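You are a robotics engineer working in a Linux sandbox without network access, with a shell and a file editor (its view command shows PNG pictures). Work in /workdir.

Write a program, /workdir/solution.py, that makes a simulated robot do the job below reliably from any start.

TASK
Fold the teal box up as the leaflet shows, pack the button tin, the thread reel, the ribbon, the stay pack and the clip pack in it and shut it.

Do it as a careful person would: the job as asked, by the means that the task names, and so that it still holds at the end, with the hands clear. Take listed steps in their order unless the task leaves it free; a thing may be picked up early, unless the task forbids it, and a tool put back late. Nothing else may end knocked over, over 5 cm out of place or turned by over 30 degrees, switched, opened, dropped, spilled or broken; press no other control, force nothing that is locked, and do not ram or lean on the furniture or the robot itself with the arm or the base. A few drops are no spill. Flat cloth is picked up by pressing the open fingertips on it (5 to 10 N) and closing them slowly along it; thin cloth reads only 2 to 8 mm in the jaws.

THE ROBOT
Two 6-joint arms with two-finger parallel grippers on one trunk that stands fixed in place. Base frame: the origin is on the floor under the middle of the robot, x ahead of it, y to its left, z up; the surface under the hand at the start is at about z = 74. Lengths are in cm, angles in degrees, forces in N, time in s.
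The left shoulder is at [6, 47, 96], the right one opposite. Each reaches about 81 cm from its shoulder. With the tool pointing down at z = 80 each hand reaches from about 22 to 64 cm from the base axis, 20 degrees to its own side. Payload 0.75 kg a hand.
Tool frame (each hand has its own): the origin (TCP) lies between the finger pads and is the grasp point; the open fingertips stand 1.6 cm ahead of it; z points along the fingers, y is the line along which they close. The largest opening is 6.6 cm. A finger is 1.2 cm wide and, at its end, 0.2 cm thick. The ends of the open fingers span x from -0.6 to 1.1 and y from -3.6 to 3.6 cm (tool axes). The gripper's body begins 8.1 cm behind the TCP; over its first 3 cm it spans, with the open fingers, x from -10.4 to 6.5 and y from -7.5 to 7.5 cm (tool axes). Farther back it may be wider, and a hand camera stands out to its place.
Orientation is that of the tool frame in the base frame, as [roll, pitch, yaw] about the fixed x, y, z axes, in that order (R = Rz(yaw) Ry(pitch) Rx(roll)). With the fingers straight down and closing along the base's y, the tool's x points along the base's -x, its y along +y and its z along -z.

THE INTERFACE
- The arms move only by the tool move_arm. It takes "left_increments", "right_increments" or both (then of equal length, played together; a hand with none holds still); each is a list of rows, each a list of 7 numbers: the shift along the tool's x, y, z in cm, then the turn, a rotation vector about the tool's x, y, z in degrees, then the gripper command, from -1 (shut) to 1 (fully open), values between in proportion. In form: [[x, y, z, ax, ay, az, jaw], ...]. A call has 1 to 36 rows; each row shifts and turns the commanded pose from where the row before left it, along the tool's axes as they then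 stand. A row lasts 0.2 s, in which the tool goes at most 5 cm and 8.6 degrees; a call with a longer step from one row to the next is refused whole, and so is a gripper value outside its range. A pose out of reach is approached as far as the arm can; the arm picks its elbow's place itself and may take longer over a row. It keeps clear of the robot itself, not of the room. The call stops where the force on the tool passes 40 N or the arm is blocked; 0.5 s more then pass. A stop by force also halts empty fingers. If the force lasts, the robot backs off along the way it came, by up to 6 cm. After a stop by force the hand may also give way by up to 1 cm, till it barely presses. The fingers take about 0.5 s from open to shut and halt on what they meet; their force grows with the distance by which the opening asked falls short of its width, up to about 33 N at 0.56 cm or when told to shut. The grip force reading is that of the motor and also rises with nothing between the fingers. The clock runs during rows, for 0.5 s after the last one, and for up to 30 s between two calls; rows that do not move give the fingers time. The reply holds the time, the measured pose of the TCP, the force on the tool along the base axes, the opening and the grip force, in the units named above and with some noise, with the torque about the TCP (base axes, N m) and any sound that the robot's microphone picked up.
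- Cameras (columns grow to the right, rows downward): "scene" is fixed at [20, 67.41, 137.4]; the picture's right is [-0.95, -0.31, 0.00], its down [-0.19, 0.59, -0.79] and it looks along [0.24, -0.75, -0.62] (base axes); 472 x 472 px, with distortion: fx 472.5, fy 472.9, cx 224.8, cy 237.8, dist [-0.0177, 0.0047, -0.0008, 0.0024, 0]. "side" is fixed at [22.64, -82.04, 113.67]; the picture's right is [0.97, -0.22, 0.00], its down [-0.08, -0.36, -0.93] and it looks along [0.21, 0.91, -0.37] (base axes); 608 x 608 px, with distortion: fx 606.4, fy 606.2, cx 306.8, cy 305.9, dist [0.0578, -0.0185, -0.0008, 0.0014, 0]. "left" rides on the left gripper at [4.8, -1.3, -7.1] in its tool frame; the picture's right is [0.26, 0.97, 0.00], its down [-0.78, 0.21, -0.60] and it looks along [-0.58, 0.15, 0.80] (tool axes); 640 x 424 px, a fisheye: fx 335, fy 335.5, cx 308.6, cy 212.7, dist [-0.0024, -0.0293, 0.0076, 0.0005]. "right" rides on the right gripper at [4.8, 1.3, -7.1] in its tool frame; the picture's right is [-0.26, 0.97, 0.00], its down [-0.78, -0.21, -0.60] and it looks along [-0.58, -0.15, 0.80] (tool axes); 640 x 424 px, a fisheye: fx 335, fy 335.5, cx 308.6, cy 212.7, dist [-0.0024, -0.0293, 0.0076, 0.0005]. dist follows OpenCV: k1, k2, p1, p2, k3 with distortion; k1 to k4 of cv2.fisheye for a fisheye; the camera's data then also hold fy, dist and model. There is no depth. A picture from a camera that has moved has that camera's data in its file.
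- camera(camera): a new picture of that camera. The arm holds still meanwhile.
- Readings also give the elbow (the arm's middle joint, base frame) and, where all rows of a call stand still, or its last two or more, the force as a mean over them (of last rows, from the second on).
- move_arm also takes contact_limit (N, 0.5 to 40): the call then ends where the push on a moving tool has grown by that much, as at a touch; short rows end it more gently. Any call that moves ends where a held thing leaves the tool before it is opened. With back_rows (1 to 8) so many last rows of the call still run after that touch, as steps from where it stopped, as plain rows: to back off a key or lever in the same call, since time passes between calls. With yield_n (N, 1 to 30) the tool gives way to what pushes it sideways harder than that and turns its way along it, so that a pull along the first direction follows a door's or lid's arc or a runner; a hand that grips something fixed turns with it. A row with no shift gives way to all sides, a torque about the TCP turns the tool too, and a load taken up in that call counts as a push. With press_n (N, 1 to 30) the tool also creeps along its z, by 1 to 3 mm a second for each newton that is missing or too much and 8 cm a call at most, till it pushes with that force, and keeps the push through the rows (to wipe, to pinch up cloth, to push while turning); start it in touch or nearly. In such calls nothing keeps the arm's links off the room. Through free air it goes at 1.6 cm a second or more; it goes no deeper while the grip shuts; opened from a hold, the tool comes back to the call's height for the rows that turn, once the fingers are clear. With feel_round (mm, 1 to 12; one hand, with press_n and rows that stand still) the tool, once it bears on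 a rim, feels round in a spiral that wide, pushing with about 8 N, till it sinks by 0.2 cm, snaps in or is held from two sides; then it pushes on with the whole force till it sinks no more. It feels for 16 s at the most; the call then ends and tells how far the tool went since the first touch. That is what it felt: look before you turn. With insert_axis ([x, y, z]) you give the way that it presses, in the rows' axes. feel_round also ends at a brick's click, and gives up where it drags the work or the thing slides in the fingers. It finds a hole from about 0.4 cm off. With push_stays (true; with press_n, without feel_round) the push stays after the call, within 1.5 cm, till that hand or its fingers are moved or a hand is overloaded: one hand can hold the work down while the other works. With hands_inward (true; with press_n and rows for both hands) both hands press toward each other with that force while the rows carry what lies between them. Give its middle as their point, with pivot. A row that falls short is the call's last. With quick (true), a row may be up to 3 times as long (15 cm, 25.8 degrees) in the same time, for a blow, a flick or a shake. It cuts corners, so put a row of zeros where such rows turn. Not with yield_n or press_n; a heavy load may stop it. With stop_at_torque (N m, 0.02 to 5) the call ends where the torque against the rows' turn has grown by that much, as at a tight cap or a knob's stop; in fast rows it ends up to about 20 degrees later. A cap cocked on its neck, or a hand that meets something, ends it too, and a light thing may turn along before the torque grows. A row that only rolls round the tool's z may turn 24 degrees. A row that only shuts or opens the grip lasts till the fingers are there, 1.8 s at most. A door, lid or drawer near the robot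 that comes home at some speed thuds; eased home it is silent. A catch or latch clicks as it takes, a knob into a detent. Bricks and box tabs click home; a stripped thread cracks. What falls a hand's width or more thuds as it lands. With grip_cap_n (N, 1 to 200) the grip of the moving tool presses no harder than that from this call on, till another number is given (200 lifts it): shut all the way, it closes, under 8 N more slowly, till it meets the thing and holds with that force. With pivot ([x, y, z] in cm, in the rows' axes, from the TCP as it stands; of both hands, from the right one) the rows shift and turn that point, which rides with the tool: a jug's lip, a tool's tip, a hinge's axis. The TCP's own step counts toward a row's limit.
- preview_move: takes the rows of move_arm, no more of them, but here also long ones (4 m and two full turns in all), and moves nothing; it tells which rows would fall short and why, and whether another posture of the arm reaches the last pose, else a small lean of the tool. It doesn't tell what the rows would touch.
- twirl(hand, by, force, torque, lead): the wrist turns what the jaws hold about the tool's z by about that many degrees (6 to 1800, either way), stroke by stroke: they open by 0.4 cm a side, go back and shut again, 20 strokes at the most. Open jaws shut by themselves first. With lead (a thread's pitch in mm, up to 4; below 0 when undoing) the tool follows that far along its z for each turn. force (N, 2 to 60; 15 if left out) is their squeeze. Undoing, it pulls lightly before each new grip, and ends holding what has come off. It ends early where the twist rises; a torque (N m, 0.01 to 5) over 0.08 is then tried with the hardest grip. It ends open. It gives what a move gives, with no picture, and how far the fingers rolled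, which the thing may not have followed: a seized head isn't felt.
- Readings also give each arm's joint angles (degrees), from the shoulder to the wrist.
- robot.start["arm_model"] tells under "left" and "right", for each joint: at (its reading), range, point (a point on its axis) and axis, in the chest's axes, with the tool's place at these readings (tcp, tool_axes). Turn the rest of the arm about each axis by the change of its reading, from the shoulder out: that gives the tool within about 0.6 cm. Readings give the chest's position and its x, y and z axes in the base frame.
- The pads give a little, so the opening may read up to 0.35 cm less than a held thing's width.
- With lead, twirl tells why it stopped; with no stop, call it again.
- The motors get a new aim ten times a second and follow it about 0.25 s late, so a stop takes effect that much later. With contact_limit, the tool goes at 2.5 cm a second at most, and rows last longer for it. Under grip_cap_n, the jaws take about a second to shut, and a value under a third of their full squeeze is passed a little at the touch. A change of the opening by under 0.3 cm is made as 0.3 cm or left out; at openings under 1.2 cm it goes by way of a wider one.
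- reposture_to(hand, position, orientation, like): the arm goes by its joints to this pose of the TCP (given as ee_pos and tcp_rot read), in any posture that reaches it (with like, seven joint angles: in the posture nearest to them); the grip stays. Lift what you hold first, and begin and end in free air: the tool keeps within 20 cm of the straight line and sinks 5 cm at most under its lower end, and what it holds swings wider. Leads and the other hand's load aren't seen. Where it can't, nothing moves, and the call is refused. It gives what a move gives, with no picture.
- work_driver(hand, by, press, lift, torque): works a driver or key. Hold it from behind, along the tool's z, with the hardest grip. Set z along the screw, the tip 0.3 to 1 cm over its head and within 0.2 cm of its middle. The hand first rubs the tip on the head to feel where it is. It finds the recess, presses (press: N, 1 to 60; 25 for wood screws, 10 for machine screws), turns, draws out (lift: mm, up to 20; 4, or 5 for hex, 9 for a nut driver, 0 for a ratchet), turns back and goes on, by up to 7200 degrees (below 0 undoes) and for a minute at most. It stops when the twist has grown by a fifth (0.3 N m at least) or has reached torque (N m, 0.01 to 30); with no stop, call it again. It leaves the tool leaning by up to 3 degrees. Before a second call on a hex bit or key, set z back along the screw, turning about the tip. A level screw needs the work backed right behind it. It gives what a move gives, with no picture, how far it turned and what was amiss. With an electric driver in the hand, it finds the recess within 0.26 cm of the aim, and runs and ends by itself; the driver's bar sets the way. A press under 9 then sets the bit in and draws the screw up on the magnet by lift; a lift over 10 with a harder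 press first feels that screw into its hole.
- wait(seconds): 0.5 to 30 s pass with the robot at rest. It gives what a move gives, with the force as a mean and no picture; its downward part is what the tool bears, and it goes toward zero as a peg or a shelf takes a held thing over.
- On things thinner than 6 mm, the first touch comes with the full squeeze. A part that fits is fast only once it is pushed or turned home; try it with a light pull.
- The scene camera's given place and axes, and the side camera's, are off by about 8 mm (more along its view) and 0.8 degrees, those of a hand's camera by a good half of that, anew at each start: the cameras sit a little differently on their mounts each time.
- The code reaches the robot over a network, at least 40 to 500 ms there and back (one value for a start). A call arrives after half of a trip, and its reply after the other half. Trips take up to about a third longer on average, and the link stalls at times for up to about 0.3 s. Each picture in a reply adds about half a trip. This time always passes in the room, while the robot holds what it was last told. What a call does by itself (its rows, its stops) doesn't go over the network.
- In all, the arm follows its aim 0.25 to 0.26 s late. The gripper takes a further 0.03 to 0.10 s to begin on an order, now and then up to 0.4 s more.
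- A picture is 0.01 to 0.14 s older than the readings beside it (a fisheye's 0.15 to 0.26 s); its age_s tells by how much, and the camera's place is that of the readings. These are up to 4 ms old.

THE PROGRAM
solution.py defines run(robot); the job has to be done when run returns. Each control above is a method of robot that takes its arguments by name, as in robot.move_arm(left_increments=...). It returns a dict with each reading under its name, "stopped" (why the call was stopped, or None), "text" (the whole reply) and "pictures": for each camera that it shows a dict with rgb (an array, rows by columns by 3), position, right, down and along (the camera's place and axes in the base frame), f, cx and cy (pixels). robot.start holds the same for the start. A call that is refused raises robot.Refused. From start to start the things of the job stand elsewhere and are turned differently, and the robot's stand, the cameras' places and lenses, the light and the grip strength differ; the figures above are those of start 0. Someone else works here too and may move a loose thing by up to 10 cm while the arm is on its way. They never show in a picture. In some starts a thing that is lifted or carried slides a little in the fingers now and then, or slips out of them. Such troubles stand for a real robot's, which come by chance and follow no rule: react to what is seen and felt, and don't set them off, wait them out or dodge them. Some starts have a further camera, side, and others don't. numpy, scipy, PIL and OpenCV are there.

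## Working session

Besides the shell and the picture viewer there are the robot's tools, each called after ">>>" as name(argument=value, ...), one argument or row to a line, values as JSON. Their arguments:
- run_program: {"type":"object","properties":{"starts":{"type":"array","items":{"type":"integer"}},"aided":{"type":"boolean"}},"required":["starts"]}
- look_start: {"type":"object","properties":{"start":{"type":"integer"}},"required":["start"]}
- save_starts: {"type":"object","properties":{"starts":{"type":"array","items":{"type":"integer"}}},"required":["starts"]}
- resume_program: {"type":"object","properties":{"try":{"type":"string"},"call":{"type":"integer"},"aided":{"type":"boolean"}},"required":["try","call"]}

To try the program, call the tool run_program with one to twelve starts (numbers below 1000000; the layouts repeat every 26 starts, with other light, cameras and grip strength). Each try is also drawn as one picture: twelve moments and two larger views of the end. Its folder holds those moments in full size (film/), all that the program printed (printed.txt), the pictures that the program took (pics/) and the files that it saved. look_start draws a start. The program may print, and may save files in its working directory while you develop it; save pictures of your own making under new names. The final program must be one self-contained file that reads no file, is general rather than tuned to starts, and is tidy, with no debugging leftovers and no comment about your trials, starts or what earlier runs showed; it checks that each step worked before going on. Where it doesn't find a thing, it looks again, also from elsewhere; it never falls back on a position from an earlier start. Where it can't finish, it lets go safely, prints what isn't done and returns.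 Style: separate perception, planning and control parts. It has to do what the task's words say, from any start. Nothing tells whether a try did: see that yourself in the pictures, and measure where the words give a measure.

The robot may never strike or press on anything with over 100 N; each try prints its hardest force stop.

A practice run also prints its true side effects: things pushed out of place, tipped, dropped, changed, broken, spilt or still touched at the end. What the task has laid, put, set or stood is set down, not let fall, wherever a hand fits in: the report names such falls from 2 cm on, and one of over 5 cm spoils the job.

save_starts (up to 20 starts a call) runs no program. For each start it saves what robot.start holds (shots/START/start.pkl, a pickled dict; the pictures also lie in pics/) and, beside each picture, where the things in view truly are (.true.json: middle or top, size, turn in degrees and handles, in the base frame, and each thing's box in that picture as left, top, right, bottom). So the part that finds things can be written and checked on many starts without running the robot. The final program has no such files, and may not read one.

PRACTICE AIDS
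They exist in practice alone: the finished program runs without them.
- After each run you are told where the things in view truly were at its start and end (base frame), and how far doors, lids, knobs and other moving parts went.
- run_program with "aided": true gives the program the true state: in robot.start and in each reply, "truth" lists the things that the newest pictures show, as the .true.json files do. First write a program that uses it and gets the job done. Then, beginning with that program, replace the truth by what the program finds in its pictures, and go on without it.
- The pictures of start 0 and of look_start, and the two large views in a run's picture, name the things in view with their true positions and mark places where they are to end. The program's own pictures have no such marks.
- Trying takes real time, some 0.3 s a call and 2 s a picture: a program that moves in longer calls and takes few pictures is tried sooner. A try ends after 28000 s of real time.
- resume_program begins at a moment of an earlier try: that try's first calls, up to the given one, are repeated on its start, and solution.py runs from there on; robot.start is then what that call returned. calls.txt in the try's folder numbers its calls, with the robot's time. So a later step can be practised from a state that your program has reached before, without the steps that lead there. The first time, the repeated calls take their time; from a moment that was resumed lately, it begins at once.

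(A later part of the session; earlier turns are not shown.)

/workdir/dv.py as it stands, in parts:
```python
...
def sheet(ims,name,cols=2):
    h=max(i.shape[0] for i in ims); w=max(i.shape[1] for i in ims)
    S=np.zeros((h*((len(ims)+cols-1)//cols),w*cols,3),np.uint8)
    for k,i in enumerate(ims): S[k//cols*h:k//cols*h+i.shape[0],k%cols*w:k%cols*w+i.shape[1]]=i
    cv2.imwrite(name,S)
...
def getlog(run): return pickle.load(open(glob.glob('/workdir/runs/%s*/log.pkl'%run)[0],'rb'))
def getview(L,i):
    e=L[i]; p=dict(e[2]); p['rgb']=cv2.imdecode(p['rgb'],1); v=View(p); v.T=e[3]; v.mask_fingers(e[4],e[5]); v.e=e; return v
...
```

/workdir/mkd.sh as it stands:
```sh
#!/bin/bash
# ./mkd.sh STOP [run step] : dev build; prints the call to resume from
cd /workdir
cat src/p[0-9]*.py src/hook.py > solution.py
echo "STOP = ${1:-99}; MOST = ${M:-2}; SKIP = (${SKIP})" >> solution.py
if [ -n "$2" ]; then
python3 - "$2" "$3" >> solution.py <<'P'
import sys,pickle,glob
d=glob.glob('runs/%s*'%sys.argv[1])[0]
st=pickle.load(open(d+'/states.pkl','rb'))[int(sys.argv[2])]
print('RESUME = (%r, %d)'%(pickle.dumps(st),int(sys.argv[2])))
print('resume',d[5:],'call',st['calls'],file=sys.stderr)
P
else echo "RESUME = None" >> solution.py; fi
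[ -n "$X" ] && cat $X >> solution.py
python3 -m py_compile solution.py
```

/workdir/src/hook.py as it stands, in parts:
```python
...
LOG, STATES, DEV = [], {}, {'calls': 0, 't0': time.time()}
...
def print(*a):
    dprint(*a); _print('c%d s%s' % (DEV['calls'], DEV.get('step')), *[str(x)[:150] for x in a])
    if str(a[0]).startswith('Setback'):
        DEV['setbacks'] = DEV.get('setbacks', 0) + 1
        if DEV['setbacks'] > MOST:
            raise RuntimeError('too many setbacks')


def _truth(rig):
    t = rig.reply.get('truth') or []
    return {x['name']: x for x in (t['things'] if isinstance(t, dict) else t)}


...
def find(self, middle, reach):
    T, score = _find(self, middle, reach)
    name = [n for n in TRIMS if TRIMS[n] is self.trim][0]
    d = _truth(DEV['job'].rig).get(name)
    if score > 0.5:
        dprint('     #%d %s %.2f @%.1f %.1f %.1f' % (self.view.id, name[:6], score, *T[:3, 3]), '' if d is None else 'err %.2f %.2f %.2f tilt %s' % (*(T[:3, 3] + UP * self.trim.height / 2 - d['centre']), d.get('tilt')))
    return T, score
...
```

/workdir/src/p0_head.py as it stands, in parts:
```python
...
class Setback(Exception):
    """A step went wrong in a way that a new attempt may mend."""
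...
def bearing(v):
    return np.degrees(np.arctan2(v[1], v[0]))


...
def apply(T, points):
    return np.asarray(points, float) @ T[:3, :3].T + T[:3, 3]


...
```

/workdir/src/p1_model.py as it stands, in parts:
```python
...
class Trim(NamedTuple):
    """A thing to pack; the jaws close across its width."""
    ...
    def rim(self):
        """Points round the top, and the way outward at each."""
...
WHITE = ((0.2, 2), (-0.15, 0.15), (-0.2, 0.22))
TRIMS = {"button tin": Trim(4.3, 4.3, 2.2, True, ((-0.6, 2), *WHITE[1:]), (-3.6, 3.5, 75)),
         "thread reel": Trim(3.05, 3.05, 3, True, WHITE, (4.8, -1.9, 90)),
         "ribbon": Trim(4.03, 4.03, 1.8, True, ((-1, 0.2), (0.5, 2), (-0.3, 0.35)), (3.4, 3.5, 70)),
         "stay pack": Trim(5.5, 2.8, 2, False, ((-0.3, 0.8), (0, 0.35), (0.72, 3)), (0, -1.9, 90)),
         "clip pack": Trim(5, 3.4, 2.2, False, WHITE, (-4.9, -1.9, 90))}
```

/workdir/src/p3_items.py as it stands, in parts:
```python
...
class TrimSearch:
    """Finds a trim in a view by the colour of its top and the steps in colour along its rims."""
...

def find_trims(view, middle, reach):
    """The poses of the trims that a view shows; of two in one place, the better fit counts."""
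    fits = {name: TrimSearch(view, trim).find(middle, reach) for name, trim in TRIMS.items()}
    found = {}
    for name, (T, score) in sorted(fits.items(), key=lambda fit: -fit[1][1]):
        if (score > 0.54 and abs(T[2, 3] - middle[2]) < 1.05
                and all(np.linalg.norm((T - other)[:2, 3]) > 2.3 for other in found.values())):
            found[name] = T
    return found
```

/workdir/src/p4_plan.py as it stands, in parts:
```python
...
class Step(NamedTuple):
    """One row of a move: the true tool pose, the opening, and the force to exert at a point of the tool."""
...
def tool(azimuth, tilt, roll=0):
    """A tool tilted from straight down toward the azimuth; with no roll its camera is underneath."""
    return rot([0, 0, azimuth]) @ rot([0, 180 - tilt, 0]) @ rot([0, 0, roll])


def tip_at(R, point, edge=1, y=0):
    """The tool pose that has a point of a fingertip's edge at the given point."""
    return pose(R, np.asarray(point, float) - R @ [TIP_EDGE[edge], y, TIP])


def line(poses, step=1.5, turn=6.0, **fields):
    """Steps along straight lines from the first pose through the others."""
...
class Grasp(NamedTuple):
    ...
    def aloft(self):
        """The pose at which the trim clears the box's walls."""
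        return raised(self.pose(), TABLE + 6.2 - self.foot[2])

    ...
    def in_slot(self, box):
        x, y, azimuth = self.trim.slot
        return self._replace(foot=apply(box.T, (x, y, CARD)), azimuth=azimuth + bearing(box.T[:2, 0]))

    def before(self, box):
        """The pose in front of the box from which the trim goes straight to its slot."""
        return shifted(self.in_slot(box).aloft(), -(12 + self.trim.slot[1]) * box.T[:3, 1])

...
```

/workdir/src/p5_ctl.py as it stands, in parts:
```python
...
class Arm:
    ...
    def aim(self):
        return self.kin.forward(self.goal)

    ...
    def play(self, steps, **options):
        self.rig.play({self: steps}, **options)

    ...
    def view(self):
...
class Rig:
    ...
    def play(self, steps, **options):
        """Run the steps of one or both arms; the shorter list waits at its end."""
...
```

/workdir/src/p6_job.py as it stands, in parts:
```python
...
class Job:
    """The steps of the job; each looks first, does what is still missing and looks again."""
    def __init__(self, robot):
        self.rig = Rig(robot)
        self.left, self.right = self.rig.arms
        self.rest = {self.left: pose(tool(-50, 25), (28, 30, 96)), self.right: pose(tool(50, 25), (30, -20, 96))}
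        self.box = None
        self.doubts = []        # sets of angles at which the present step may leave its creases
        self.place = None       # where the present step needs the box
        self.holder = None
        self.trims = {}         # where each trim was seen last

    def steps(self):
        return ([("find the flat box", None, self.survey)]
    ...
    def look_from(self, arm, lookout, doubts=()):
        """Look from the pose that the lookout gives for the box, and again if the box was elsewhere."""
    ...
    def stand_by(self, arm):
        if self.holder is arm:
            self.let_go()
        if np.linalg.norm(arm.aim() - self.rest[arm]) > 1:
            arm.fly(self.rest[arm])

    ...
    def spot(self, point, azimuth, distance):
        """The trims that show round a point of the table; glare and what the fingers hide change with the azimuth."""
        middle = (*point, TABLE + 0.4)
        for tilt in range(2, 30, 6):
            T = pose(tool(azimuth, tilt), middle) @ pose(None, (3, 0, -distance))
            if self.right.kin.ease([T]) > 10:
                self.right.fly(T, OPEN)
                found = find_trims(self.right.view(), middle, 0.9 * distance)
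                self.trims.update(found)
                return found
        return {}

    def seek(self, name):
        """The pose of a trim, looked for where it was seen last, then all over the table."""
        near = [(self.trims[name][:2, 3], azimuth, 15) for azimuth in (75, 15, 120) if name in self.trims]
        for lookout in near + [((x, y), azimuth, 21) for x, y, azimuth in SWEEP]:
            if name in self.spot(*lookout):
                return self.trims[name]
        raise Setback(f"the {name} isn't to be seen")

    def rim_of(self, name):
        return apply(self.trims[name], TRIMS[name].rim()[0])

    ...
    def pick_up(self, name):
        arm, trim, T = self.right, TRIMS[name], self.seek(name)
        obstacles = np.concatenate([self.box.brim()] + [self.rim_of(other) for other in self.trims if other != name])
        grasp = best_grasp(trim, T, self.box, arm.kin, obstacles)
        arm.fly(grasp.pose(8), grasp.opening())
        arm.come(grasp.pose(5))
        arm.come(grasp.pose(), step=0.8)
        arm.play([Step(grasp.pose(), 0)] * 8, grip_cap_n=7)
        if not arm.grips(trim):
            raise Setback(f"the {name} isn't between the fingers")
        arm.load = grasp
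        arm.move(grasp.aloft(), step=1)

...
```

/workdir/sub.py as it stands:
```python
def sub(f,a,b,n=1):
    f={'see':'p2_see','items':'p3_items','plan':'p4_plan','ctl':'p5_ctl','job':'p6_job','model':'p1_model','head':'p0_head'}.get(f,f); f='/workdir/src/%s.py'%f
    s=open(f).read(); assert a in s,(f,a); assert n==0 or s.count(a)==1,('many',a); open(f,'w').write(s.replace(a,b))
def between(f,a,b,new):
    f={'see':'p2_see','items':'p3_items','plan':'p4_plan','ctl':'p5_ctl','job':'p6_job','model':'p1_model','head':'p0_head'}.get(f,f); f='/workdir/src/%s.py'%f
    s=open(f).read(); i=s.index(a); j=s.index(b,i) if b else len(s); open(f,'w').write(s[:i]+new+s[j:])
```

```bash
cd /workdir; python3 - <<'P'
from sub import sub
sub('plan', "(87, 3.5, 0.9, 0, 1), (89.5, 3.5, 0.9, 0, 0)]", "(87, 3.5, 0.9, 0, 1), (88.5, 3.5, 0.9, 0, 0)]")
P
cat > exp/slip.py <<'E'
_pack = Job.pack
DROPS = {'button tin': 0.45, 'thread reel': 0.55, 'ribbon': 0.9, 'stay pack': 0.05, 'clip pack': 0.62}
def pack(self, name):
    if name not in DROPS:
        return _pack(self, name)
    k = DROPS.pop(name)
    self.stand_by(self.left)
    self.look_from(self.right, lambda box: box.T @ tip_at(tool(90, 8), (0, -4.5, 15)))
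    self.pick_up(name)
    load = self.right.load
    steps = line([self.right.aim(), load.before(self.box), load.in_slot(self.box).aloft()], 2)
    n = min(int(len(steps) * k), len(steps) - 2)
    steps = steps[:n] + [Step(s.T, load.trim.width + 1) for s in steps[n:n + 2]] + [Step(steps[n + 1].T)] * 2 + [Step(steps[n + 1].T, 0)] * 3
    self.right.play(steps)
    self.right.view()
    d = _truth(self.rig).get(name)
    print('dropped', name, d and (d['centre'], d.get('tilt')))
    raise Setback('slipped')
Job.pack = pack
E
M=14 X=exp/slip.py ./mkd.sh 99 069_start121 13
```

```text
resume 069_start121 call 339
```

>>> resume_program(
  try="069_start121",
  call=339,
  aided=true,
)

```text
start 121: the program ran to its end; ended at 1202 s after 290 calls; force stops 0; side effects: trim reel was dropped, not set down; thread reel was let fall 6 cm into its place; picture: runs/070_start121/film.png
truly, at the start (base frame, cm): teal box middle [44.4, 4.2, 74.1], turned -10.0 degrees; button tin middle [37.6, -26.3, 75.9], turned -84.0 degrees; teal box inside top [44.5, 4.3, 74.3], turned -10.0 degrees; thread reel middle [38.6, -34.8, 76.3], turned -84.0 degrees; ribbon middle [46.1, -25.4, 75.7], turned -84.0 degrees; stay pack middle [47.2, -33.7, 75.8], turned 6.0 degrees; clip pack middle [54.8, -26.7, 75.9], turned -84.0 degrees; teal box left side middle [32.7, 6.2, 74.1], turned to 0.0 degrees (shut 90.0, open 0.0); trim board middle [46.5, -29.6, 74.4], turned -84.0 degrees; teal box left front ear middle [31.0, -3.9, 74.1], turned to -0.0 degrees (shut 90.0, open 0.0); teal box front wall middle [42.8, -5.6, 74.1], turned to -0.0 degrees (shut 90.0, open 0.0); teal box left back ear middle [34.4, 15.9, 74.1], turned to 0.0 degrees (shut 90.0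, open 0.0); teal box wall top middle [42.3, -8.2, 74.1], turned to -0.0 degrees (shut 90.0, open 0.0); teal box back wall middle [46.1, 14.0, 74.1], turned to -0.0 degrees (shut 90.0, open 0.0); teal box inner wall middle [41.9, -10.7, 74.1], turned to 0.0 degrees (shut 90.0, open 0.0); teal box right side middle [56.2, 2.2, 74.1], turned to 0.0 degrees (shut 90.0, open 0.0)
truly, at the end (base frame, cm): teal box middle [40.0, 2.6, 74.1], turned -2.0 degrees; button tin middle [36.6, 6.5, 75.4], turned -78.0 degrees; teal box inside top [40.0, 2.8, 74.3], turned -2.0 degrees; thread reel middle [47.7, -14.1, 75.5], turned -80.0 degrees; ribbon middle [46.1, -25.4, 75.7], turned -84.0 degrees; stay pack middle [47.2, -33.7, 75.8], turned 6.0 degrees; clip pack middle [54.8, -26.7, 75.9], turned -84.0 degrees; teal box lid flap middle [40.7, 27.4, 84.3], turned to 54.1 degrees (shut 90.0, open 0.0); teal box left lid wing middle [31.4, 20.5, 81.0], turned to 93.5 degrees (shut 90.0, open 0.0); trim board middle [46.5, -29.6, 74.4], turned -84.0 degrees; teal box lid middle [40.5, 20.7, 79.4], turned to -0.1 degrees (shut 90.0, open 0.0); teal box right lid wing middle [49.6, 19.9, 81.0], turned to 93.6 degrees (shut 90.0, open 0.0); teal box left back ear middle [33.0, 10.4, 76.4], turned to 85.3 degrees (shut 90.0, open 0.0); teal box wall top middle [39.7, -4.7, 78.7], turned to 83.8 degrees (shut 90.0, open 0.0); teal box back wall middle [40.2, 12.3, 75.2], turned to 26.6 degrees (shut 90.0, open 0.0); teal box front wall middle [39.7, -5.1, 76.4], turned to 89.4 degrees (shut 90.0, open 0.0)
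truly, parts that move: teal box left side turns from 90 (shut) to 0 (open) degrees: 0 at the start, 0 to 148.9 on the way, 89.2 at the end; teal box left front ear turns from 90 (shut) to 0 (open) degrees: -0 at the start, -29.1 to 143.1 on the way, 89.6 at the end; teal box front wall turns from 90 (shut) to 0 (open) degrees: -0 at the start, -1.4 to 89.9 on the way, 89.4 at the end; teal box left back ear turns from 90 (shut) to 0 (open) degrees: 0 at the start, -29.5 to 142 on the way, 85.3 at the end; teal box wall top turns from 90 (shut) to 0 (open) degrees: -0 at the start, -0.1 to 97.5 on the way, 83.8 at the end; teal box back wall turns from 90 (shut) to 0 (open) degrees: -0 at the start, -3 to 26.6 on the way, 26.6 at the end; teal box inner wall turns from 90 (shut) to 0 (open) degrees: 0 at the start, 0 to 109.6 on the way, 95.3 at the end; teal box right side turns from 90 (shut) to 0 (open) degrees: 0 at the start, 0 to 147.8 on the way, 89.4 at the end
c351 s13 dropped button tin ([36.0, -13.9, 75.1], 0)
c351 s13 Setback: slipped
c384 s14 dropped thread reel ([47.7, -14.1, 75.5], 90)
c384 s14 Setback: slipped
c419 s14 Setback: the thread reel isn't to be seen
c454 s14 Setback: the thread reel isn't to be seen
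c489 s14 Setback: the thread reel isn't to be seen
c524 s14 Setback: the thread reel isn't to be seen
c559 s14 Setback: the thread reel isn't to be seen
c594 s14 Setback: the thread reel isn't to be seen
c629 s14 Setback: the thread reel isn't to be seen
c629 s14 nfinished(f"{ATTEMPTS} attempts came to nothing")
<run_path>.Unfinished: 8 attempts came to nothing
 40.0 2.6 -2.0 FW89 WT84 BW27 L-0 FL54 LBE85 LW94 RW94
c629 s14 real 1542 s
```

```bash
cd /workdir; cat dv.py | head -60; grep -n "#" runs/070_start121/dev.txt | sed -n 1,60p | cut -c1-110
```

```text
import pickle, json, sys, time, glob
for f in 'p0_head p1_model p2_see p3_items'.split(): exec(open('/workdir/src/%s.py'%f).read())
np.set_printoptions(precision=2, suppress=True, linewidth=200)
TN={'left wing':'left lid wing','right wing':'right lid wing','flap':'lid flap'}
def tbox(t, old=None):
    t=t['things'] if isinstance(t,dict) else t
    d={x['name']:x for x in t}
    b=Box(old.T if old else np.eye(4), old.angles if old else None)
    if 'teal box' in d: b.T=planar(*d['teal box']['centre'][:2],74,d['teal box']['yaw'])
    for n in NAMES[1:]:
        k='teal box '+TN.get(n,n)
        if k in d: b.angles[n]=d[k]['now']
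    return b
def draw(v, box, name=None, z=1):
    im=(255*(v.rgb/255)**0.7*(0.6+0.4*v.clear[...,None])).astype(np.uint8)[...,::-1].copy()
    im=cv2.resize(im,None,fx=z,fy=z)
    o=Outline(v,box); off=o.offsets(3)
    for p,f in zip(o.px,off):
        cv2.circle(im,tuple(int(round((c+.5)*z-.5)) for c in p),1,(0,255,255) if abs(f)<2 else (0,0,255),-1)
    if name: cv2.imwrite(name,im)
    return im
def sheet(ims,name,cols=2):
    h=max(i.shape[0] for i in ims); w=max(i.shape[1] for i in ims)
    S=np.zeros((h*((len(ims)+cols-1)//cols),w*cols,3),np.uint8)
    for k,i in enumerate(ims): S[k//cols*h:k//cols*h+i.shape[0],k%cols*w:k%cols*w+i.shape[1]]=i
    cv2.imwrite(name,S)
def tcp(r,h): return pose(Rotation.from_euler('xyz', r[h+'_tcp_rot'], degrees=True).as_matrix(), r[h+'_ee_pos'])
def brief(b): return '%.2f %.2f %.1f '%(*b.T[:2,3],bearing(b.T[:2,0]))+' '.join('%s%.1f'%(''.join(w[0] for w in n.split()).upper() if n!='flap' else 'FL',a) for n,a in b.angles.items() if abs(a)>.3)
def getlog(run): return pickle.load(open(glob.glob('/workdir/runs/%s*/log.pkl'%run)[0],'rb'))
def getview(L,i):
    e=L[i]; p=dict(e[2]); p['rgb']=cv2.imdecode(p['rgb'],1); v=View(p); v.T=e[3]; v.mask_fingers(e[4],e[5]); v.e=e; return v
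def gettrack(L,i):
    e=L[i]; return [getview(L,j) for j in e[1]], Box(e[2],e[3]), e[4], e[5], Box(e[6],e[7])
2:  c342 t768 #4 203/4 @39.9 2.8 -0 err -0.15 0.24 0.06 1.6   
3:     #7 button 0.60 @37.6 -26.0 74.5 err 0.04 0.34 -0.30 tilt 0
4:     #7 thread 0.81 @38.8 -34.6 74.7 err 0.18 0.19 -0.10 tilt 0
5:     #7 ribbon 0.76 @46.1 -25.1 74.8 err -0.03 0.30 0.00 tilt 0
6:     #7 stay p 0.78 @47.4 -33.3 74.7 err 0.15 0.40 -0.10 tilt 0
7:     #7 clip p 0.77 @54.7 -26.2 74.9 err -0.09 0.52 0.10 tilt 0
10:  c356 t792 #23 345/17 @40.2 2.9 -1 err 0.22 0.33 -0.04 0.9   
11:  c358 t795 #27 214/2 @39.9 2.9 -0 err -0.09 0.26 0.03 1.7   
12:     #30 button 0.56 @35.9 -13.9 74.1 err -0.12 -0.01 0.10 tilt 0
13:     #30 thread 0.76 @39.0 -34.6 74.2 err 0.38 0.19 -0.60 tilt 0
14:     #30 ribbon 0.73 @46.1 -25.1 74.8 err -0.01 0.29 0.00 tilt 0
15:     #30 stay p 0.79 @47.4 -33.3 74.7 err 0.21 0.36 -0.10 tilt 0
16:  c367 t809 #39 347/15 @40.2 2.9 -1 err 0.24 0.34 -0.03 1.0   
17:     #46 button 0.76 @36.5 6.7 74.3 err -0.15 0.15 0.00 tilt 0
19:  c375 t823 #50 204/5 @39.9 2.8 -0 err -0.13 0.21 0.06 1.7   
20:     #53 thread 0.82 @38.8 -34.6 74.7 err 0.16 0.24 -0.10 tilt 0
21:     #53 ribbon 0.75 @46.1 -25.0 74.8 err -0.03 0.36 0.00 tilt 0
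22:     #53 stay p 0.74 @47.3 -33.3 74.8 err 0.08 0.40 0.00 tilt 0
25:  c389 t848 #69 345/16 @40.2 3.0 -1 err 0.23 0.37 -0.02 1.0   
26:  c391 t852 #73 206/4 @39.9 2.9 -0 err -0.08 0.27 0.02 1.7   
27:     #76 ribbon 0.74 @46.1 -24.9 74.7 err -0.01 0.47 -0.10 tilt 0
28:     #76 stay p 0.69 @47.5 -33.1 74.4 err 0.26 0.60 -0.40 tilt 0
29:     #79 stay p 0.76 @47.4 -33.3 74.7 err 0.15 0.40 -0.10 tilt 0
30:     #82 stay p 0.77 @47.3 -33.3 74.8 err 0.10 0.41 0.00 tilt 0
31:     #85 button 0.55 @54.1 -25.9 75.2 err 17.47 -32.43 0.90 tilt 0
32:     #85 ribbon 0.76 @46.1 -25.1 74.8 err 0.01 0.34 0.00 tilt 0
33:     #85 stay p 0.79 @47.4 -33.3 74.8 err 0.17 0.42 0.00 tilt 0
34:     #85 clip p 0.77 @54.8 -26.2 74.9 err -0.05 0.48 0.10 tilt 0
35:     #88 button 0.53 @55.9 -26.8 73.8 err 19.29 -33.30 -0.50 tilt 0
36:     #88 thread 0.50 @54.5 -25.1 74.7 err 6.83 -10.95 0.70 tilt 90
37:     #88 ribbon 0.78 @46.1 -25.1 75.0 err 0.03 0.28 0.20 tilt 0
38:     #88 stay p 0.77 @47.5 -33.3 74.7 err 0.30 0.35 -0.10 tilt 0
39:     #88 clip p 0.79 @54.8 -26.2 75.0 err -0.04 0.52 0.20 tilt 0
40:     #91 button 0.52 @56.4 -26.7 73.3 err 19.80 -33.22 -1.00 tilt 0
41:     #91 ribbon 0.73 @46.0 -25.1 74.9 err -0.15 0.33 0.10 tilt 0
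42:     #91 stay p 0.75 @47.4 -33.3 74.7 err 0.19 0.36 -0.10 tilt 0
43:     #91 clip p 0.74 @54.6 -26.1 74.9 err -0.23 0.56 0.10 tilt 0
44:     #94 button 0.58 @55.0 -26.8 74.2 err 18.38 -33.29 -0.10 tilt 0
45:     #94 thread 0.54 @54.7 -27.5 75.2 err 7.02 -13.36 1.20 tilt 90
46:     #94 stay p 0.59 @47.4 -33.4 74.8 err 0.23 0.28 0.00 tilt 0
47:     #94 clip p 0.81 @54.8 -26.3 75.1 err -0.04 0.38 0.30 tilt 0
48:     #97 button 0.54 @55.6 -25.9 73.8 err 19.00 -32.44 -0.50 tilt 0
49:     #97 stay p 0.74 @47.2 -33.4 74.9 err -0.01 0.33 0.10 tilt 0
50:     #97 clip p 0.73 @54.5 -26.4 75.1 err -0.34 0.34 0.30 tilt 0
51:     #100 button 0.52 @55.9 -25.8 73.6 err 19.35 -32.34 -0.70 tilt 0
52:     #100 thread 0.50 @54.5 -24.7 74.9 err 6.84 -10.61 0.90 tilt 90
53:     #100 clip p 0.77 @55.1 -26.1 74.8 err 0.26 0.62 0.00 tilt 0
54:     #103 button 0.77 @36.4 6.5 74.5 err -0.25 0.01 0.20 tilt 0
55:     #106 button 0.55 @54.8 -26.3 74.0 err 18.19 -32.75 -0.30 tilt 0
56:     #106 ribbon 0.76 @46.1 -25.1 74.8 err 0.00 0.31 0.00 tilt 0
57:     #106 stay p 0.81 @47.3 -33.3 74.8 err 0.12 0.38 0.00 tilt 0
58:     #106 clip p 0.79 @54.7 -26.1 74.8 err -0.07 0.58 0.00 tilt 0
59:     #112 button 0.57 @54.9 -26.8 74.7 err 18.32 -33.32 0.40 tilt 0
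60:     #112 clip p 0.78 @55.1 -26.2 74.9 err 0.30 0.52 0.10 tilt 0
61:     #115 ribbon 0.79 @46.0 -25.1 75.0 err -0.06 0.31 0.20 tilt 0
62:     #115 stay p 0.76 @47.4 -33.4 74.8 err 0.16 0.30 0.00 tilt 0
64:  c424 t899 #123 340/15 @40.3 3.0 -1 err 0.26 0.35 -0.00 0.9   
65:  c426 t903 #127 206/4 @39.9 2.9 -0 err -0.08 0.26 0.03 1.8   
66:     #130 ribbon 0.75 @46.1 -25.0 74.7 err -0.05 0.39 -0.10 tilt 0
67:     #130 stay p 0.68 @47.5 -33.1 74.3 err 0.27 0.64 -0.50 tilt 0
```

```bash
cd /workdir; python3 - <<'P'
exec(open('dv.py').read())
L=getlog('070_start121')
ims=[]
for i in (7,30,88,100,112,103):
    v=getview(L,i); ims.append(v.rgb.astype(np.uint8)[...,::-1])
sheet(ims,'v/t.png',2)
P
```

```text
(no output)
```

View /workdir/v/t.png

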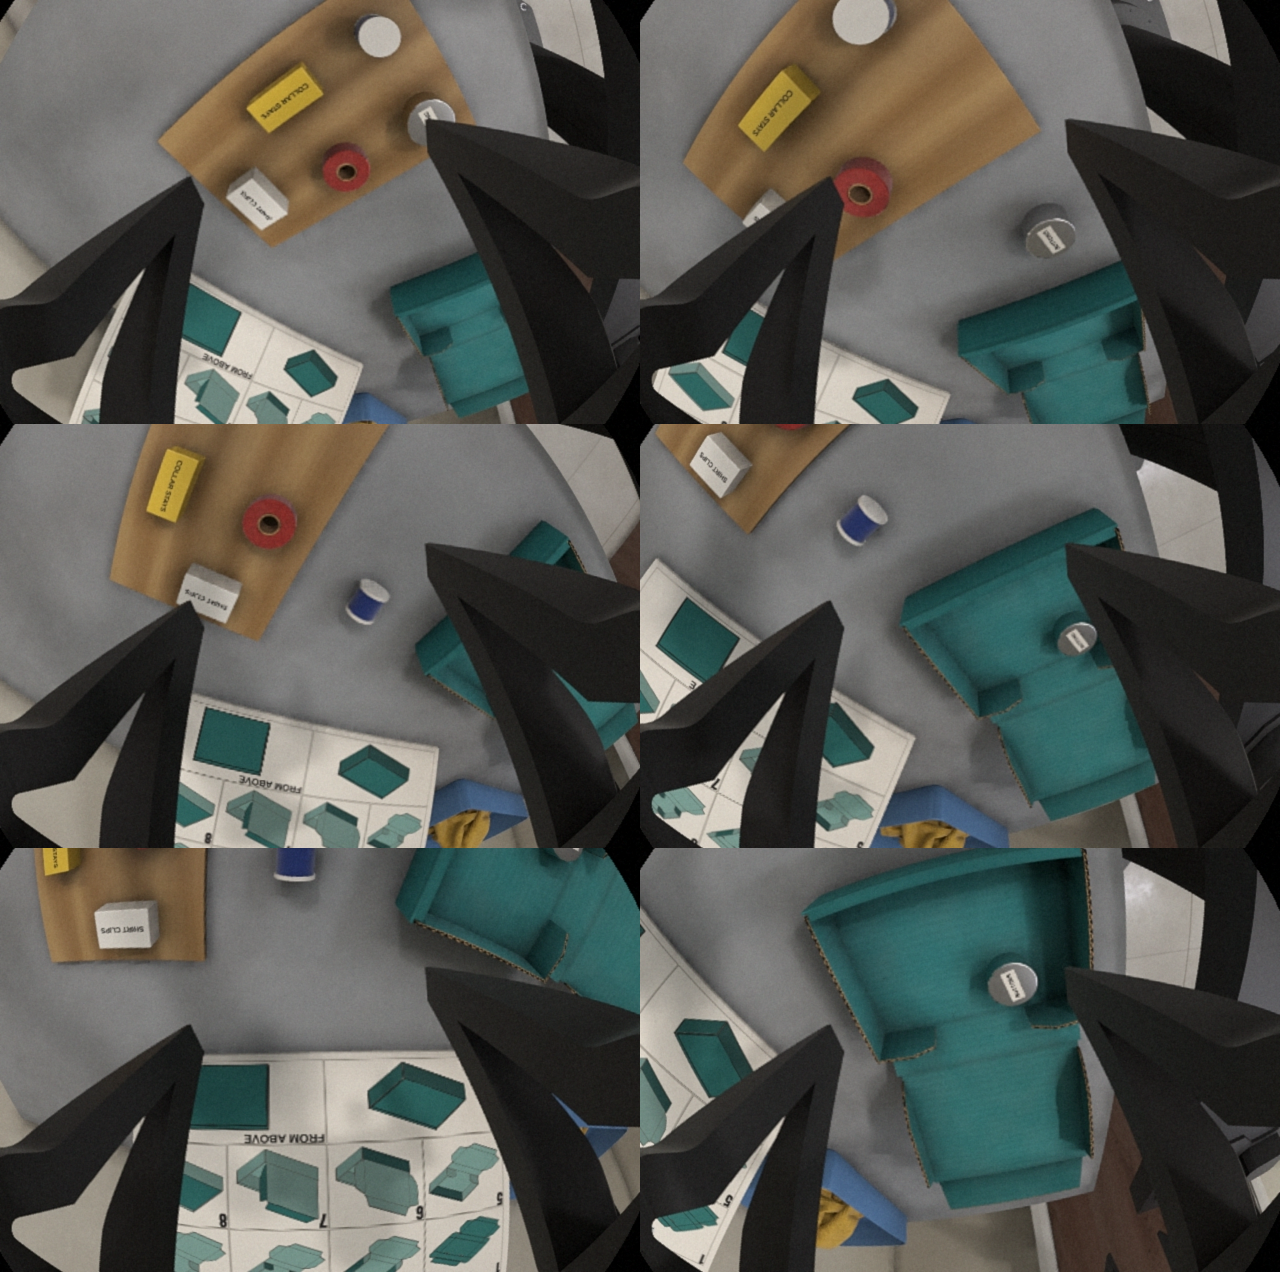

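```bash
cd /workdir; cat > t_lying.py <<'P'
exec(open('dv.py').read())
L=getlog('070_start121')
v=getview(L,88); s=TrimSearch(v,TRIMS['thread reel'])
print(s.tint[:,178,368], s.tint[:,172,372], s.tint[:,185,362])
BLUE=((-2,0.2),(-0.5,0.25),(-3,-0.55))
for dims in ((2.5,2.5,1.5),(2.6,2.6,1.5),(2.4,2.7,1.7),(2.4,2.6,1.9)):
  tr=Trim(*dims,False,BLUE,(0,0,0)); out=[]
  for i in range(76,118,3):
    v=getview(L,i); T=v.e[4]
    mid=apply(T,(-3,0,21 if i>84 else 15)); mid[2]=74.4
    F,sc=TrimSearch(v,tr).find(mid,19)
    if F is not None and sc>0.3: out.append('#%d %.2f (%.1f %.1f %.1f %d)'%(i,sc,*(F[:3,3]-[47.7,-14.1,74]),bearing(F[:2,0])))
  print(dims,*out)
P
python3 t_lying.py
```

```text
[-0.75 -0.21 -0.62] [0.29 0.02 0.  ] [-0.73 -0.21 -0.61]
(2.5, 2.5, 1.5) #85 0.50 (0.5 1.4 -0.9 0) #88 0.32 (0.7 1.2 -0.7 8) #94 0.67 (0.1 0.8 -0.6 6) #100 0.32 (0.8 0.4 -0.3 9) #106 0.61 (-0.2 1.4 -0.8 7) #112 0.57 (0.5 0.4 -1.0 12)
(2.6, 2.6, 1.5) #85 0.41 (0.6 1.6 -1.0 4) #94 0.62 (0.2 1.1 -1.0 7) #106 0.55 (-0.2 1.6 -1.0 8) #112 0.45 (0.4 0.3 -1.0 8)
(2.4, 2.7, 1.7) #85 0.49 (0.4 1.1 -0.7 0) #94 0.63 (0.1 1.0 -1.0 96) #100 0.32 (0.3 1.0 0.1 19) #106 0.61 (-0.2 1.1 -0.7 9) #112 0.37 (0.2 0.8 0.1 17)
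(2.4, 2.6, 1.9) #85 0.49 (0.4 0.8 -0.6 0) #94 0.67 (0.1 0.8 -1.0 95) #100 0.31 (0.3 0.9 0.0 18) #106 0.62 (-0.2 0.9 -0.7 8) #112 0.61 (0.5 0.4 -1.0 103)
```

```bash
cd /workdir; sed -i 's/^BLUE=.*/BLUE=((-2,0),(-0.6,0.1),(-3,-0.35))/; s/^for dims in .*/for dims in ((2.2,2.2,1.5),(2.3,2.3,1.9),(2.3,2.3,2.2),(2.4,2.4,2.4),(2.2,2.5,2.2)):/' t_lying.py; python3 t_lying.py; python3 - <<'P'
exec(open('/workdir/dv.py').read())
L=getlog('070_start121')
t=L[88][6]; t=t['things'] if isinstance(t,dict) else t
print([x for x in t if x['name']=='thread reel'])
ims=[]
for i,(a,b) in ((88,(368,178)),(100,(222,95))):
    v=getview(L,i); ims.append(cv2.resize(v.rgb.astype(np.uint8)[b-45:b+45,a-45:a+45,::-1],None,fx=4,fy=4,interpolation=cv2.INTER_CUBIC))
sheet(ims,'/workdir/v/t.png')
P
```

```text
[-0.75 -0.21 -0.62] [0.29 0.02 0.  ] [-0.73 -0.21 -0.61]
(2.2, 2.2, 1.5) #85 0.72 (0.4 1.2 0.0 6) #88 0.68 (0.4 0.7 0.2 99) #94 0.77 (0.0 -0.2 0.9 9) #100 0.73 (0.4 0.5 0.7 11) #106 0.70 (-0.2 -0.1 0.9 11) #109 0.49 (1.3 0.7 0.0 12) #112 0.80 (0.3 0.3 1.0 12) #115 0.35 (0.4 0.3 0.2 -3)
(2.3, 2.3, 1.9) #76 0.42 (0.5 0.4 -0.8 75) #85 0.68 (0.1 0.1 0.4 0) #88 0.66 (0.2 0.2 0.2 9) #94 0.76 (-0.0 -0.2 0.6 97) #100 0.71 (0.4 0.5 0.2 10) #106 0.70 (-0.2 0.2 0.4 10) #109 0.46 (1.5 0.7 -0.5 13) #112 0.79 (0.2 0.3 0.6 11)
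(2.3, 2.3, 2.2) #76 0.48 (0.5 0.4 -0.8 -10) #85 0.68 (0.1 0.2 0.1 0) #88 0.66 (0.2 0.3 -0.1 9) #94 0.75 (-0.0 -0.1 0.4 8) #100 0.71 (0.2 0.4 0.3 11) #106 0.70 (-0.2 0.0 0.3 10) #109 0.43 (1.1 0.7 -0.4 13) #112 0.80 (0.2 0.3 0.4 12) #115 0.31 (0.0 0.1 0.2 4)
(2.4, 2.4, 2.4) #76 0.50 (0.5 0.5 -0.9 78) #85 0.66 (0.1 0.2 -0.1 0) #88 0.64 (0.2 0.4 -0.4 97) #94 0.74 (0.0 0.1 -0.1 98) #100 0.70 (0.2 0.4 0.2 10) #106 0.69 (-0.2 0.1 0.0 8) #109 0.37 (1.5 0.7 -1.0 16) #112 0.79 (0.2 0.3 -0.2 14)
(2.2, 2.5, 2.2) #76 0.50 (0.2 -0.2 -0.4 167) #85 0.69 (-0.0 -0.7 0.6 -2) #88 0.67 (0.1 0.2 0.1 7) #94 0.76 (-0.0 -0.2 0.4 8) #100 0.70 (0.2 0.4 0.3 10) #106 0.70 (-0.2 -0.3 0.5 7) #109 0.39 (1.3 0.8 -0.6 105) #112 0.78 (0.3 0.3 0.0 11)
[{'name': 'thread reel', 'centre': [47.7, -14.1, 75.5], 'size': [3.0, 3.0, 3.0], 'yaw': -80.0, 'tilt': 90, 'foot_top_z': [73.7, 77.3]}]
```

View /workdir/v/t.png

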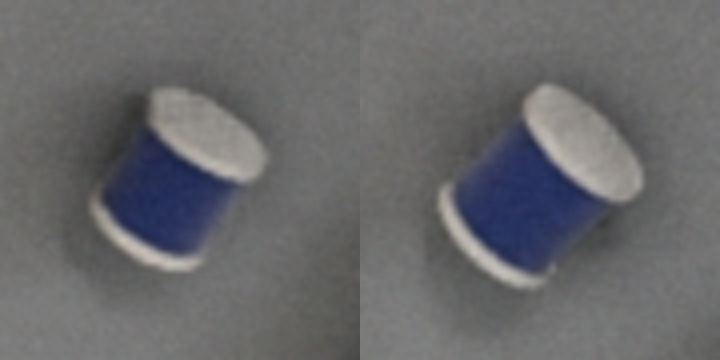

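```bash
cd /workdir; python3 - <<'P'
from sub import sub
sub('model', '''         "clip pack": Trim(5, 3.4, 2.2, False, WHITE, (-4.9, -1.9, 90))}
''', '''         "clip pack": Trim(5, 3.4, 2.2, False, WHITE, (-4.9, -1.9, 90))}
# The trims as they lie after a fall on their side; the reel then shows its thread.
TUMBLED = {**TRIMS,
           "thread reel": Trim(2.5, 2.5, 2.5, False, ((-2, 0), (-0.6, 0.1), (-3, -0.35)), TRIMS["thread reel"].slot),
           **{name: trim._replace(width=trim.height, height=trim.width)
              for name, trim in TRIMS.items() if not trim.round}}
''')
sub('items', '''def find_trims(view, middle, reach):''', '''def find_trims(view, shapes, middle, reach):''')
sub('items', '''for name, trim in TRIMS.items()}''', '''for name, trim in shapes.items()}''')
sub('job', '''        self.trims = {}         # where each trim was seen last
''', '''        self.trims = {}         # where each trim was seen last
        self.shapes = {**TRIMS}     # how each trim is taken to lie
''')
sub('job', "find_trims(self.right.view(), middle, 0.9 * distance)", "find_trims(self.right.view(), self.shapes, middle, 0.9 * distance)")
sub('job', '''        raise Setback(f"the {name} isn't to be seen")

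    def rim_of(self, name):
        return apply(self.trims[name], TRIMS[name].rim()[0])''', '''        self.shapes[name] = (TUMBLED if self.shapes[name] is TRIMS[name] else TRIMS)[name]
        raise Setback(f"the {name} isn't to be seen")

    def rim_of(self, name):
        return apply(self.trims[name], self.shapes[name].rim()[0])''')
sub('job', "arm, trim, T = self.right, TRIMS[name], self.seek(name)", "arm, trim, T = self.right, self.shapes[name], self.seek(name)")
P
sed -i "s/name = \[n for n in TRIMS if TRIMS\[n\] is self.trim\]\[0\]/name = [n for n in TRIMS if self.trim in (TRIMS[n], TUMBLED[n])][0]/" src/hook.py
M=20 X=exp/slip.py ./mkd.sh 99 069_start121 13
```

```text
resume 069_start121 call 339
```

>>> resume_program(
  try="069_start121",
  call=339,
  aided=true,
)

```text
start 121: the program ran to its end; ended at 1185 s after 234 calls; force stops 0; side effects: none; picture: runs/071_start121/film.png
truly, at the start (base frame, cm): teal box middle [44.4, 4.2, 74.1], turned -10.0 degrees; button tin middle [37.6, -26.3, 75.9], turned -84.0 degrees; teal box inside top [44.5, 4.3, 74.3], turned -10.0 degrees; thread reel middle [38.6, -34.8, 76.3], turned -84.0 degrees; ribbon middle [46.1, -25.4, 75.7], turned -84.0 degrees; stay pack middle [47.2, -33.7, 75.8], turned 6.0 degrees; clip pack middle [54.8, -26.7, 75.9], turned -84.0 degrees; teal box left side middle [32.7, 6.2, 74.1], turned to 0.0 degrees (shut 90.0, open 0.0); trim board middle [46.5, -29.6, 74.4], turned -84.0 degrees; teal box left front ear middle [31.0, -3.9, 74.1], turned to -0.0 degrees (shut 90.0, open 0.0); teal box front wall middle [42.8, -5.6, 74.1], turned to -0.0 degrees (shut 90.0, open 0.0); teal box left back ear middle [34.4, 15.9, 74.1], turned to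 0.0 degrees (shut 90.0, open 0.0); teal box wall top middle [42.3, -8.2, 74.1], turned to -0.0 degrees (shut 90.0, open 0.0); teal box back wall middle [46.1, 14.0, 74.1], turned to -0.0 degrees (shut 90.0, open 0.0); teal box inner wall middle [41.9, -10.7, 74.1], turned to 0.0 degrees (shut 90.0, open 0.0); teal box right side middle [56.2, 2.2, 74.1], turned to 0.0 degrees (shut 90.0, open 0.0)
truly, at the end (base frame, cm): teal box middle [39.9, 2.4, 74.1], turned -3.0 degrees; button tin middle [36.2, 5.8, 75.4], turned -80.0 degrees; thread reel middle [44.7, 0.3, 75.8], turned -50.0 degrees; ribbon middle [43.5, 6.1, 75.2], turned 161.0 degrees; stay pack middle [39.8, 0.2, 75.3], turned 88.0 degrees; clip pack middle [35.0, 0.8, 75.4], turned -93.0 degrees; teal box wall top middle [39.5, -4.9, 78.7], turned to 83.8 degrees (shut 90.0, open 0.0); teal box front wall middle [39.5, -5.3, 76.4], turned to 89.4 degrees (shut 90.0, open 0.0); teal box inner wall middle [39.5, -4.6, 76.5], turned to 95.2 degrees (shut 90.0, open 0.0); teal box lid flap middle [39.6, -4.1, 76.8], turned to 86.7 degrees (shut 90.0, open 0.0); teal box left back ear middle [33.2, 10.1, 76.4], turned to 89.3 degrees (shut 90.0, open 0.0); trim board middle [46.5, -29.6, 74.4], turned -84.0 degrees; teal box left lid wing middle [30.8, 3.3, 76.9], turned to 92.7 degrees (shut 90.0, open 0.0); teal box left side middle [30.2, 2.9, 76.4], turned to 89.2 degrees (shut 90.0, open 0.0); teal box back wall middle [40.3, 10.2, 76.4], turned to 87.2 degrees (shut 90.0, open 0.0); teal box lid middle [40.0, 3.1, 78.6], turned to 92.8 degrees (shut 90.0, open 0.0)
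truly, parts that move: teal box left side turns from 90 (shut) to 0 (open) degrees: 0 at the start, 0 to 89.2 on the way, 89.2 at the end; teal box left front ear turns from 90 (shut) to 0 (open) degrees: -0 at the start, -0 to 89.6 on the way, 89.6 at the end; teal box front wall turns from 90 (shut) to 0 (open) degrees: -0 at the start, -0 to 89.6 on the way, 89.4 at the end; teal box left back ear turns from 90 (shut) to 0 (open) degrees: 0 at the start, 0 to 90.1 on the way, 89.3 at the end; teal box wall top turns from 90 (shut) to 0 (open) degrees: -0 at the start, -0 to 83.8 on the way, 83.8 at the end; teal box back wall turns from 90 (shut) to 0 (open) degrees: -0 at the start, -0 to 90.6 on the way, 87.2 at the end; teal box inner wall turns from 90 (shut) to 0 (open) degrees: 0 at the start, 0 to 95.3 on the way, 95.2 at the end; teal box right side turns from 90 (shut) to 0 (open) degrees: 0 at the start, 0 to 89.4 on the way, 89.4 at the end
c351 s13 dropped button tin ([36.4, -12.5, 75.1], 0)
c351 s13 Setback: slipped
c384 s14 dropped thread reel ([42.1, -14.7, 75.5], 0)
c384 s14 Setback: slipped
c423 s15 dropped ribbon ([39.4, 3.1, 75.2], 180)
c423 s15 Setback: slipped
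c472 s16 dropped stay pack ([47.0, -33.4, 75.8], 0)
c472 s16 Setback: slipped
c505 s17 dropped clip pack ([38.4, -12.2, 75.1], 0)
c505 s17 Setback: slipped
c570 s19 == end t1172 39.9 2.4 -3.0 FW89 WT84 IW95 BW87 L93 FL87 LS89 LBE89 LW93
c573 s19 real 586 s
```

```bash
cd /workdir; cat > exp/lying.py <<'E'
_pack = Job.pack
def pack(self, name):
    if not DEV.get('first'):
        DEV['first'] = True
        raise Setback('slipped')
    return _pack(self, name)
Job.pack = pack
E
M=20 X=exp/lying.py ./mkd.sh 99 070_start121 14; sed -n '38,52p' runs/070_start121/calls.txt | cut -c1-100; tail -2 runs/070_start121/calls.txt | cut -c1-100; grep -n "^ *38[2-6]" runs/070_start121/calls.txt | cut -c1-100
```

```text
38 65.0 s move_arm
39 66.0 s move_arm
40 72.1 s move_arm
41 73.5 s move_arm
42 73.6 s camera
43 76.8 s move_arm
44 78.2 s move_arm
45 79.2 s move_arm
46 85.5 s move_arm
47 86.9 s move_arm
48 87.0 s camera
49 90.2 s move_arm
50 91.6 s move_arm
51 92.9 s move_arm
52 101.2 s move_arm
628 1202.0 s move_arm
629 1202.1 s camera
382:382 837.8 s move_arm
383:383 844.2 s move_arm
384:384 844.3 s camera
385:385 845.2 s reposture_to
386:386 846.0 s reposture_toresume 070_start121 call 373
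```

>>> resume_program(
  try="070_start121",
  call=384,
  aided=true,
)

```text
start 121: the program ran to its end; ended at 1112 s after 151 calls; force stops 0; side effects: none; picture: runs/072_start121/film.png
truly, at the start (base frame, cm): teal box middle [44.4, 4.2, 74.1], turned -10.0 degrees; button tin middle [37.6, -26.3, 75.9], turned -84.0 degrees; teal box inside top [44.5, 4.3, 74.3], turned -10.0 degrees; thread reel middle [38.6, -34.8, 76.3], turned -84.0 degrees; ribbon middle [46.1, -25.4, 75.7], turned -84.0 degrees; stay pack middle [47.2, -33.7, 75.8], turned 6.0 degrees; clip pack middle [54.8, -26.7, 75.9], turned -84.0 degrees; teal box left side middle [32.7, 6.2, 74.1], turned to 0.0 degrees (shut 90.0, open 0.0); trim board middle [46.5, -29.6, 74.4], turned -84.0 degrees; teal box left front ear middle [31.0, -3.9, 74.1], turned to -0.0 degrees (shut 90.0, open 0.0); teal box front wall middle [42.8, -5.6, 74.1], turned to -0.0 degrees (shut 90.0, open 0.0); teal box left back ear middle [34.4, 15.9, 74.1], turned to 0.0 degrees (shut 90.0, open 0.0); teal box wall top middle [42.3, -8.2, 74.1], turned to -0.0 degrees (shut 90.0, open 0.0); teal box back wall middle [46.1, 14.0, 74.1], turned to -0.0 degrees (shut 90.0, open 0.0); teal box inner wall middle [41.9, -10.7, 74.1], turned to 0.0 degrees (shut 90.0, open 0.0); teal box right side middle [56.2, 2.2, 74.1], turned to 0.0 degrees (shut 90.0, open 0.0)
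truly, at the end (base frame, cm): teal box middle [39.9, 2.2, 74.1], turned -2.0 degrees; button tin middle [36.6, 6.2, 75.4], turned -79.0 degrees; thread reel middle [44.5, -0.2, 75.8], turned -2.0 degrees; ribbon middle [43.4, 5.6, 75.2], turned -85.0 degrees; stay pack middle [39.7, 0.2, 75.3], turned 88.0 degrees; clip pack middle [34.9, 0.4, 75.4], turned -92.0 degrees; teal box wall top middle [39.6, -5.1, 78.7], turned to 83.8 degrees (shut 90.0, open 0.0); teal box front wall middle [39.6, -5.5, 76.4], turned to 89.4 degrees (shut 90.0, open 0.0); teal box inner wall middle [39.6, -4.8, 76.5], turned to 95.2 degrees (shut 90.0, open 0.0); teal box lid flap middle [39.7, -4.3, 76.7], turned to 86.4 degrees (shut 90.0, open 0.0); teal box left back ear middle [33.1, 9.8, 76.4], turned to 89.3 degrees (shut 90.0, open 0.0); trim board middle [46.5, -29.6, 74.4], turned -84.0 degrees; teal box left side middle [30.3, 2.6, 76.4], turned to 89.2 degrees (shut 90.0, open 0.0); teal box left lid wing middle [30.8, 3.0, 76.9], turned to 92.8 degrees (shut 90.0, open 0.0); teal box back wall middle [40.2, 10.0, 76.4], turned to 87.2 degrees (shut 90.0, open 0.0); teal box lid middle [40.0, 2.9, 78.6], turned to 93.1 degrees (shut 90.0, open 0.0)
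truly, parts that move: teal box left side turns from 90 (shut) to 0 (open) degrees: 0 at the start, 0 to 89.2 on the way, 89.2 at the end; teal box left front ear turns from 90 (shut) to 0 (open) degrees: -0 at the start, -0 to 90 on the way, 89.6 at the end; teal box front wall turns from 90 (shut) to 0 (open) degrees: -0 at the start, -0 to 90.5 on the way, 89.4 at the end; teal box left back ear turns from 90 (shut) to 0 (open) degrees: 0 at the start, 0 to 90.1 on the way, 89.3 at the end; teal box wall top turns from 90 (shut) to 0 (open) degrees: -0 at the start, -0 to 83.8 on the way, 83.8 at the end; teal box back wall turns from 90 (shut) to 0 (open) degrees: -0 at the start, -0 to 90.6 on the way, 87.2 at the end; teal box inner wall turns from 90 (shut) to 0 (open) degrees: 0 at the start, 0 to 95.3 on the way, 95.2 at the end; teal box right side turns from 90 (shut) to 0 (open) degrees: 0 at the start, 0 to 89.4 on the way, 89.4 at the end
c373 s14 Setback: slipped
c409 s14 Setback: the thread reel isn't to be seen
c521 s19 == end t1102 39.9 2.2 -2.0 FW89 WT84 IW95 BW87 L93 FL86 LS89 LBE89 LW93
c524 s19 real 465 s
```

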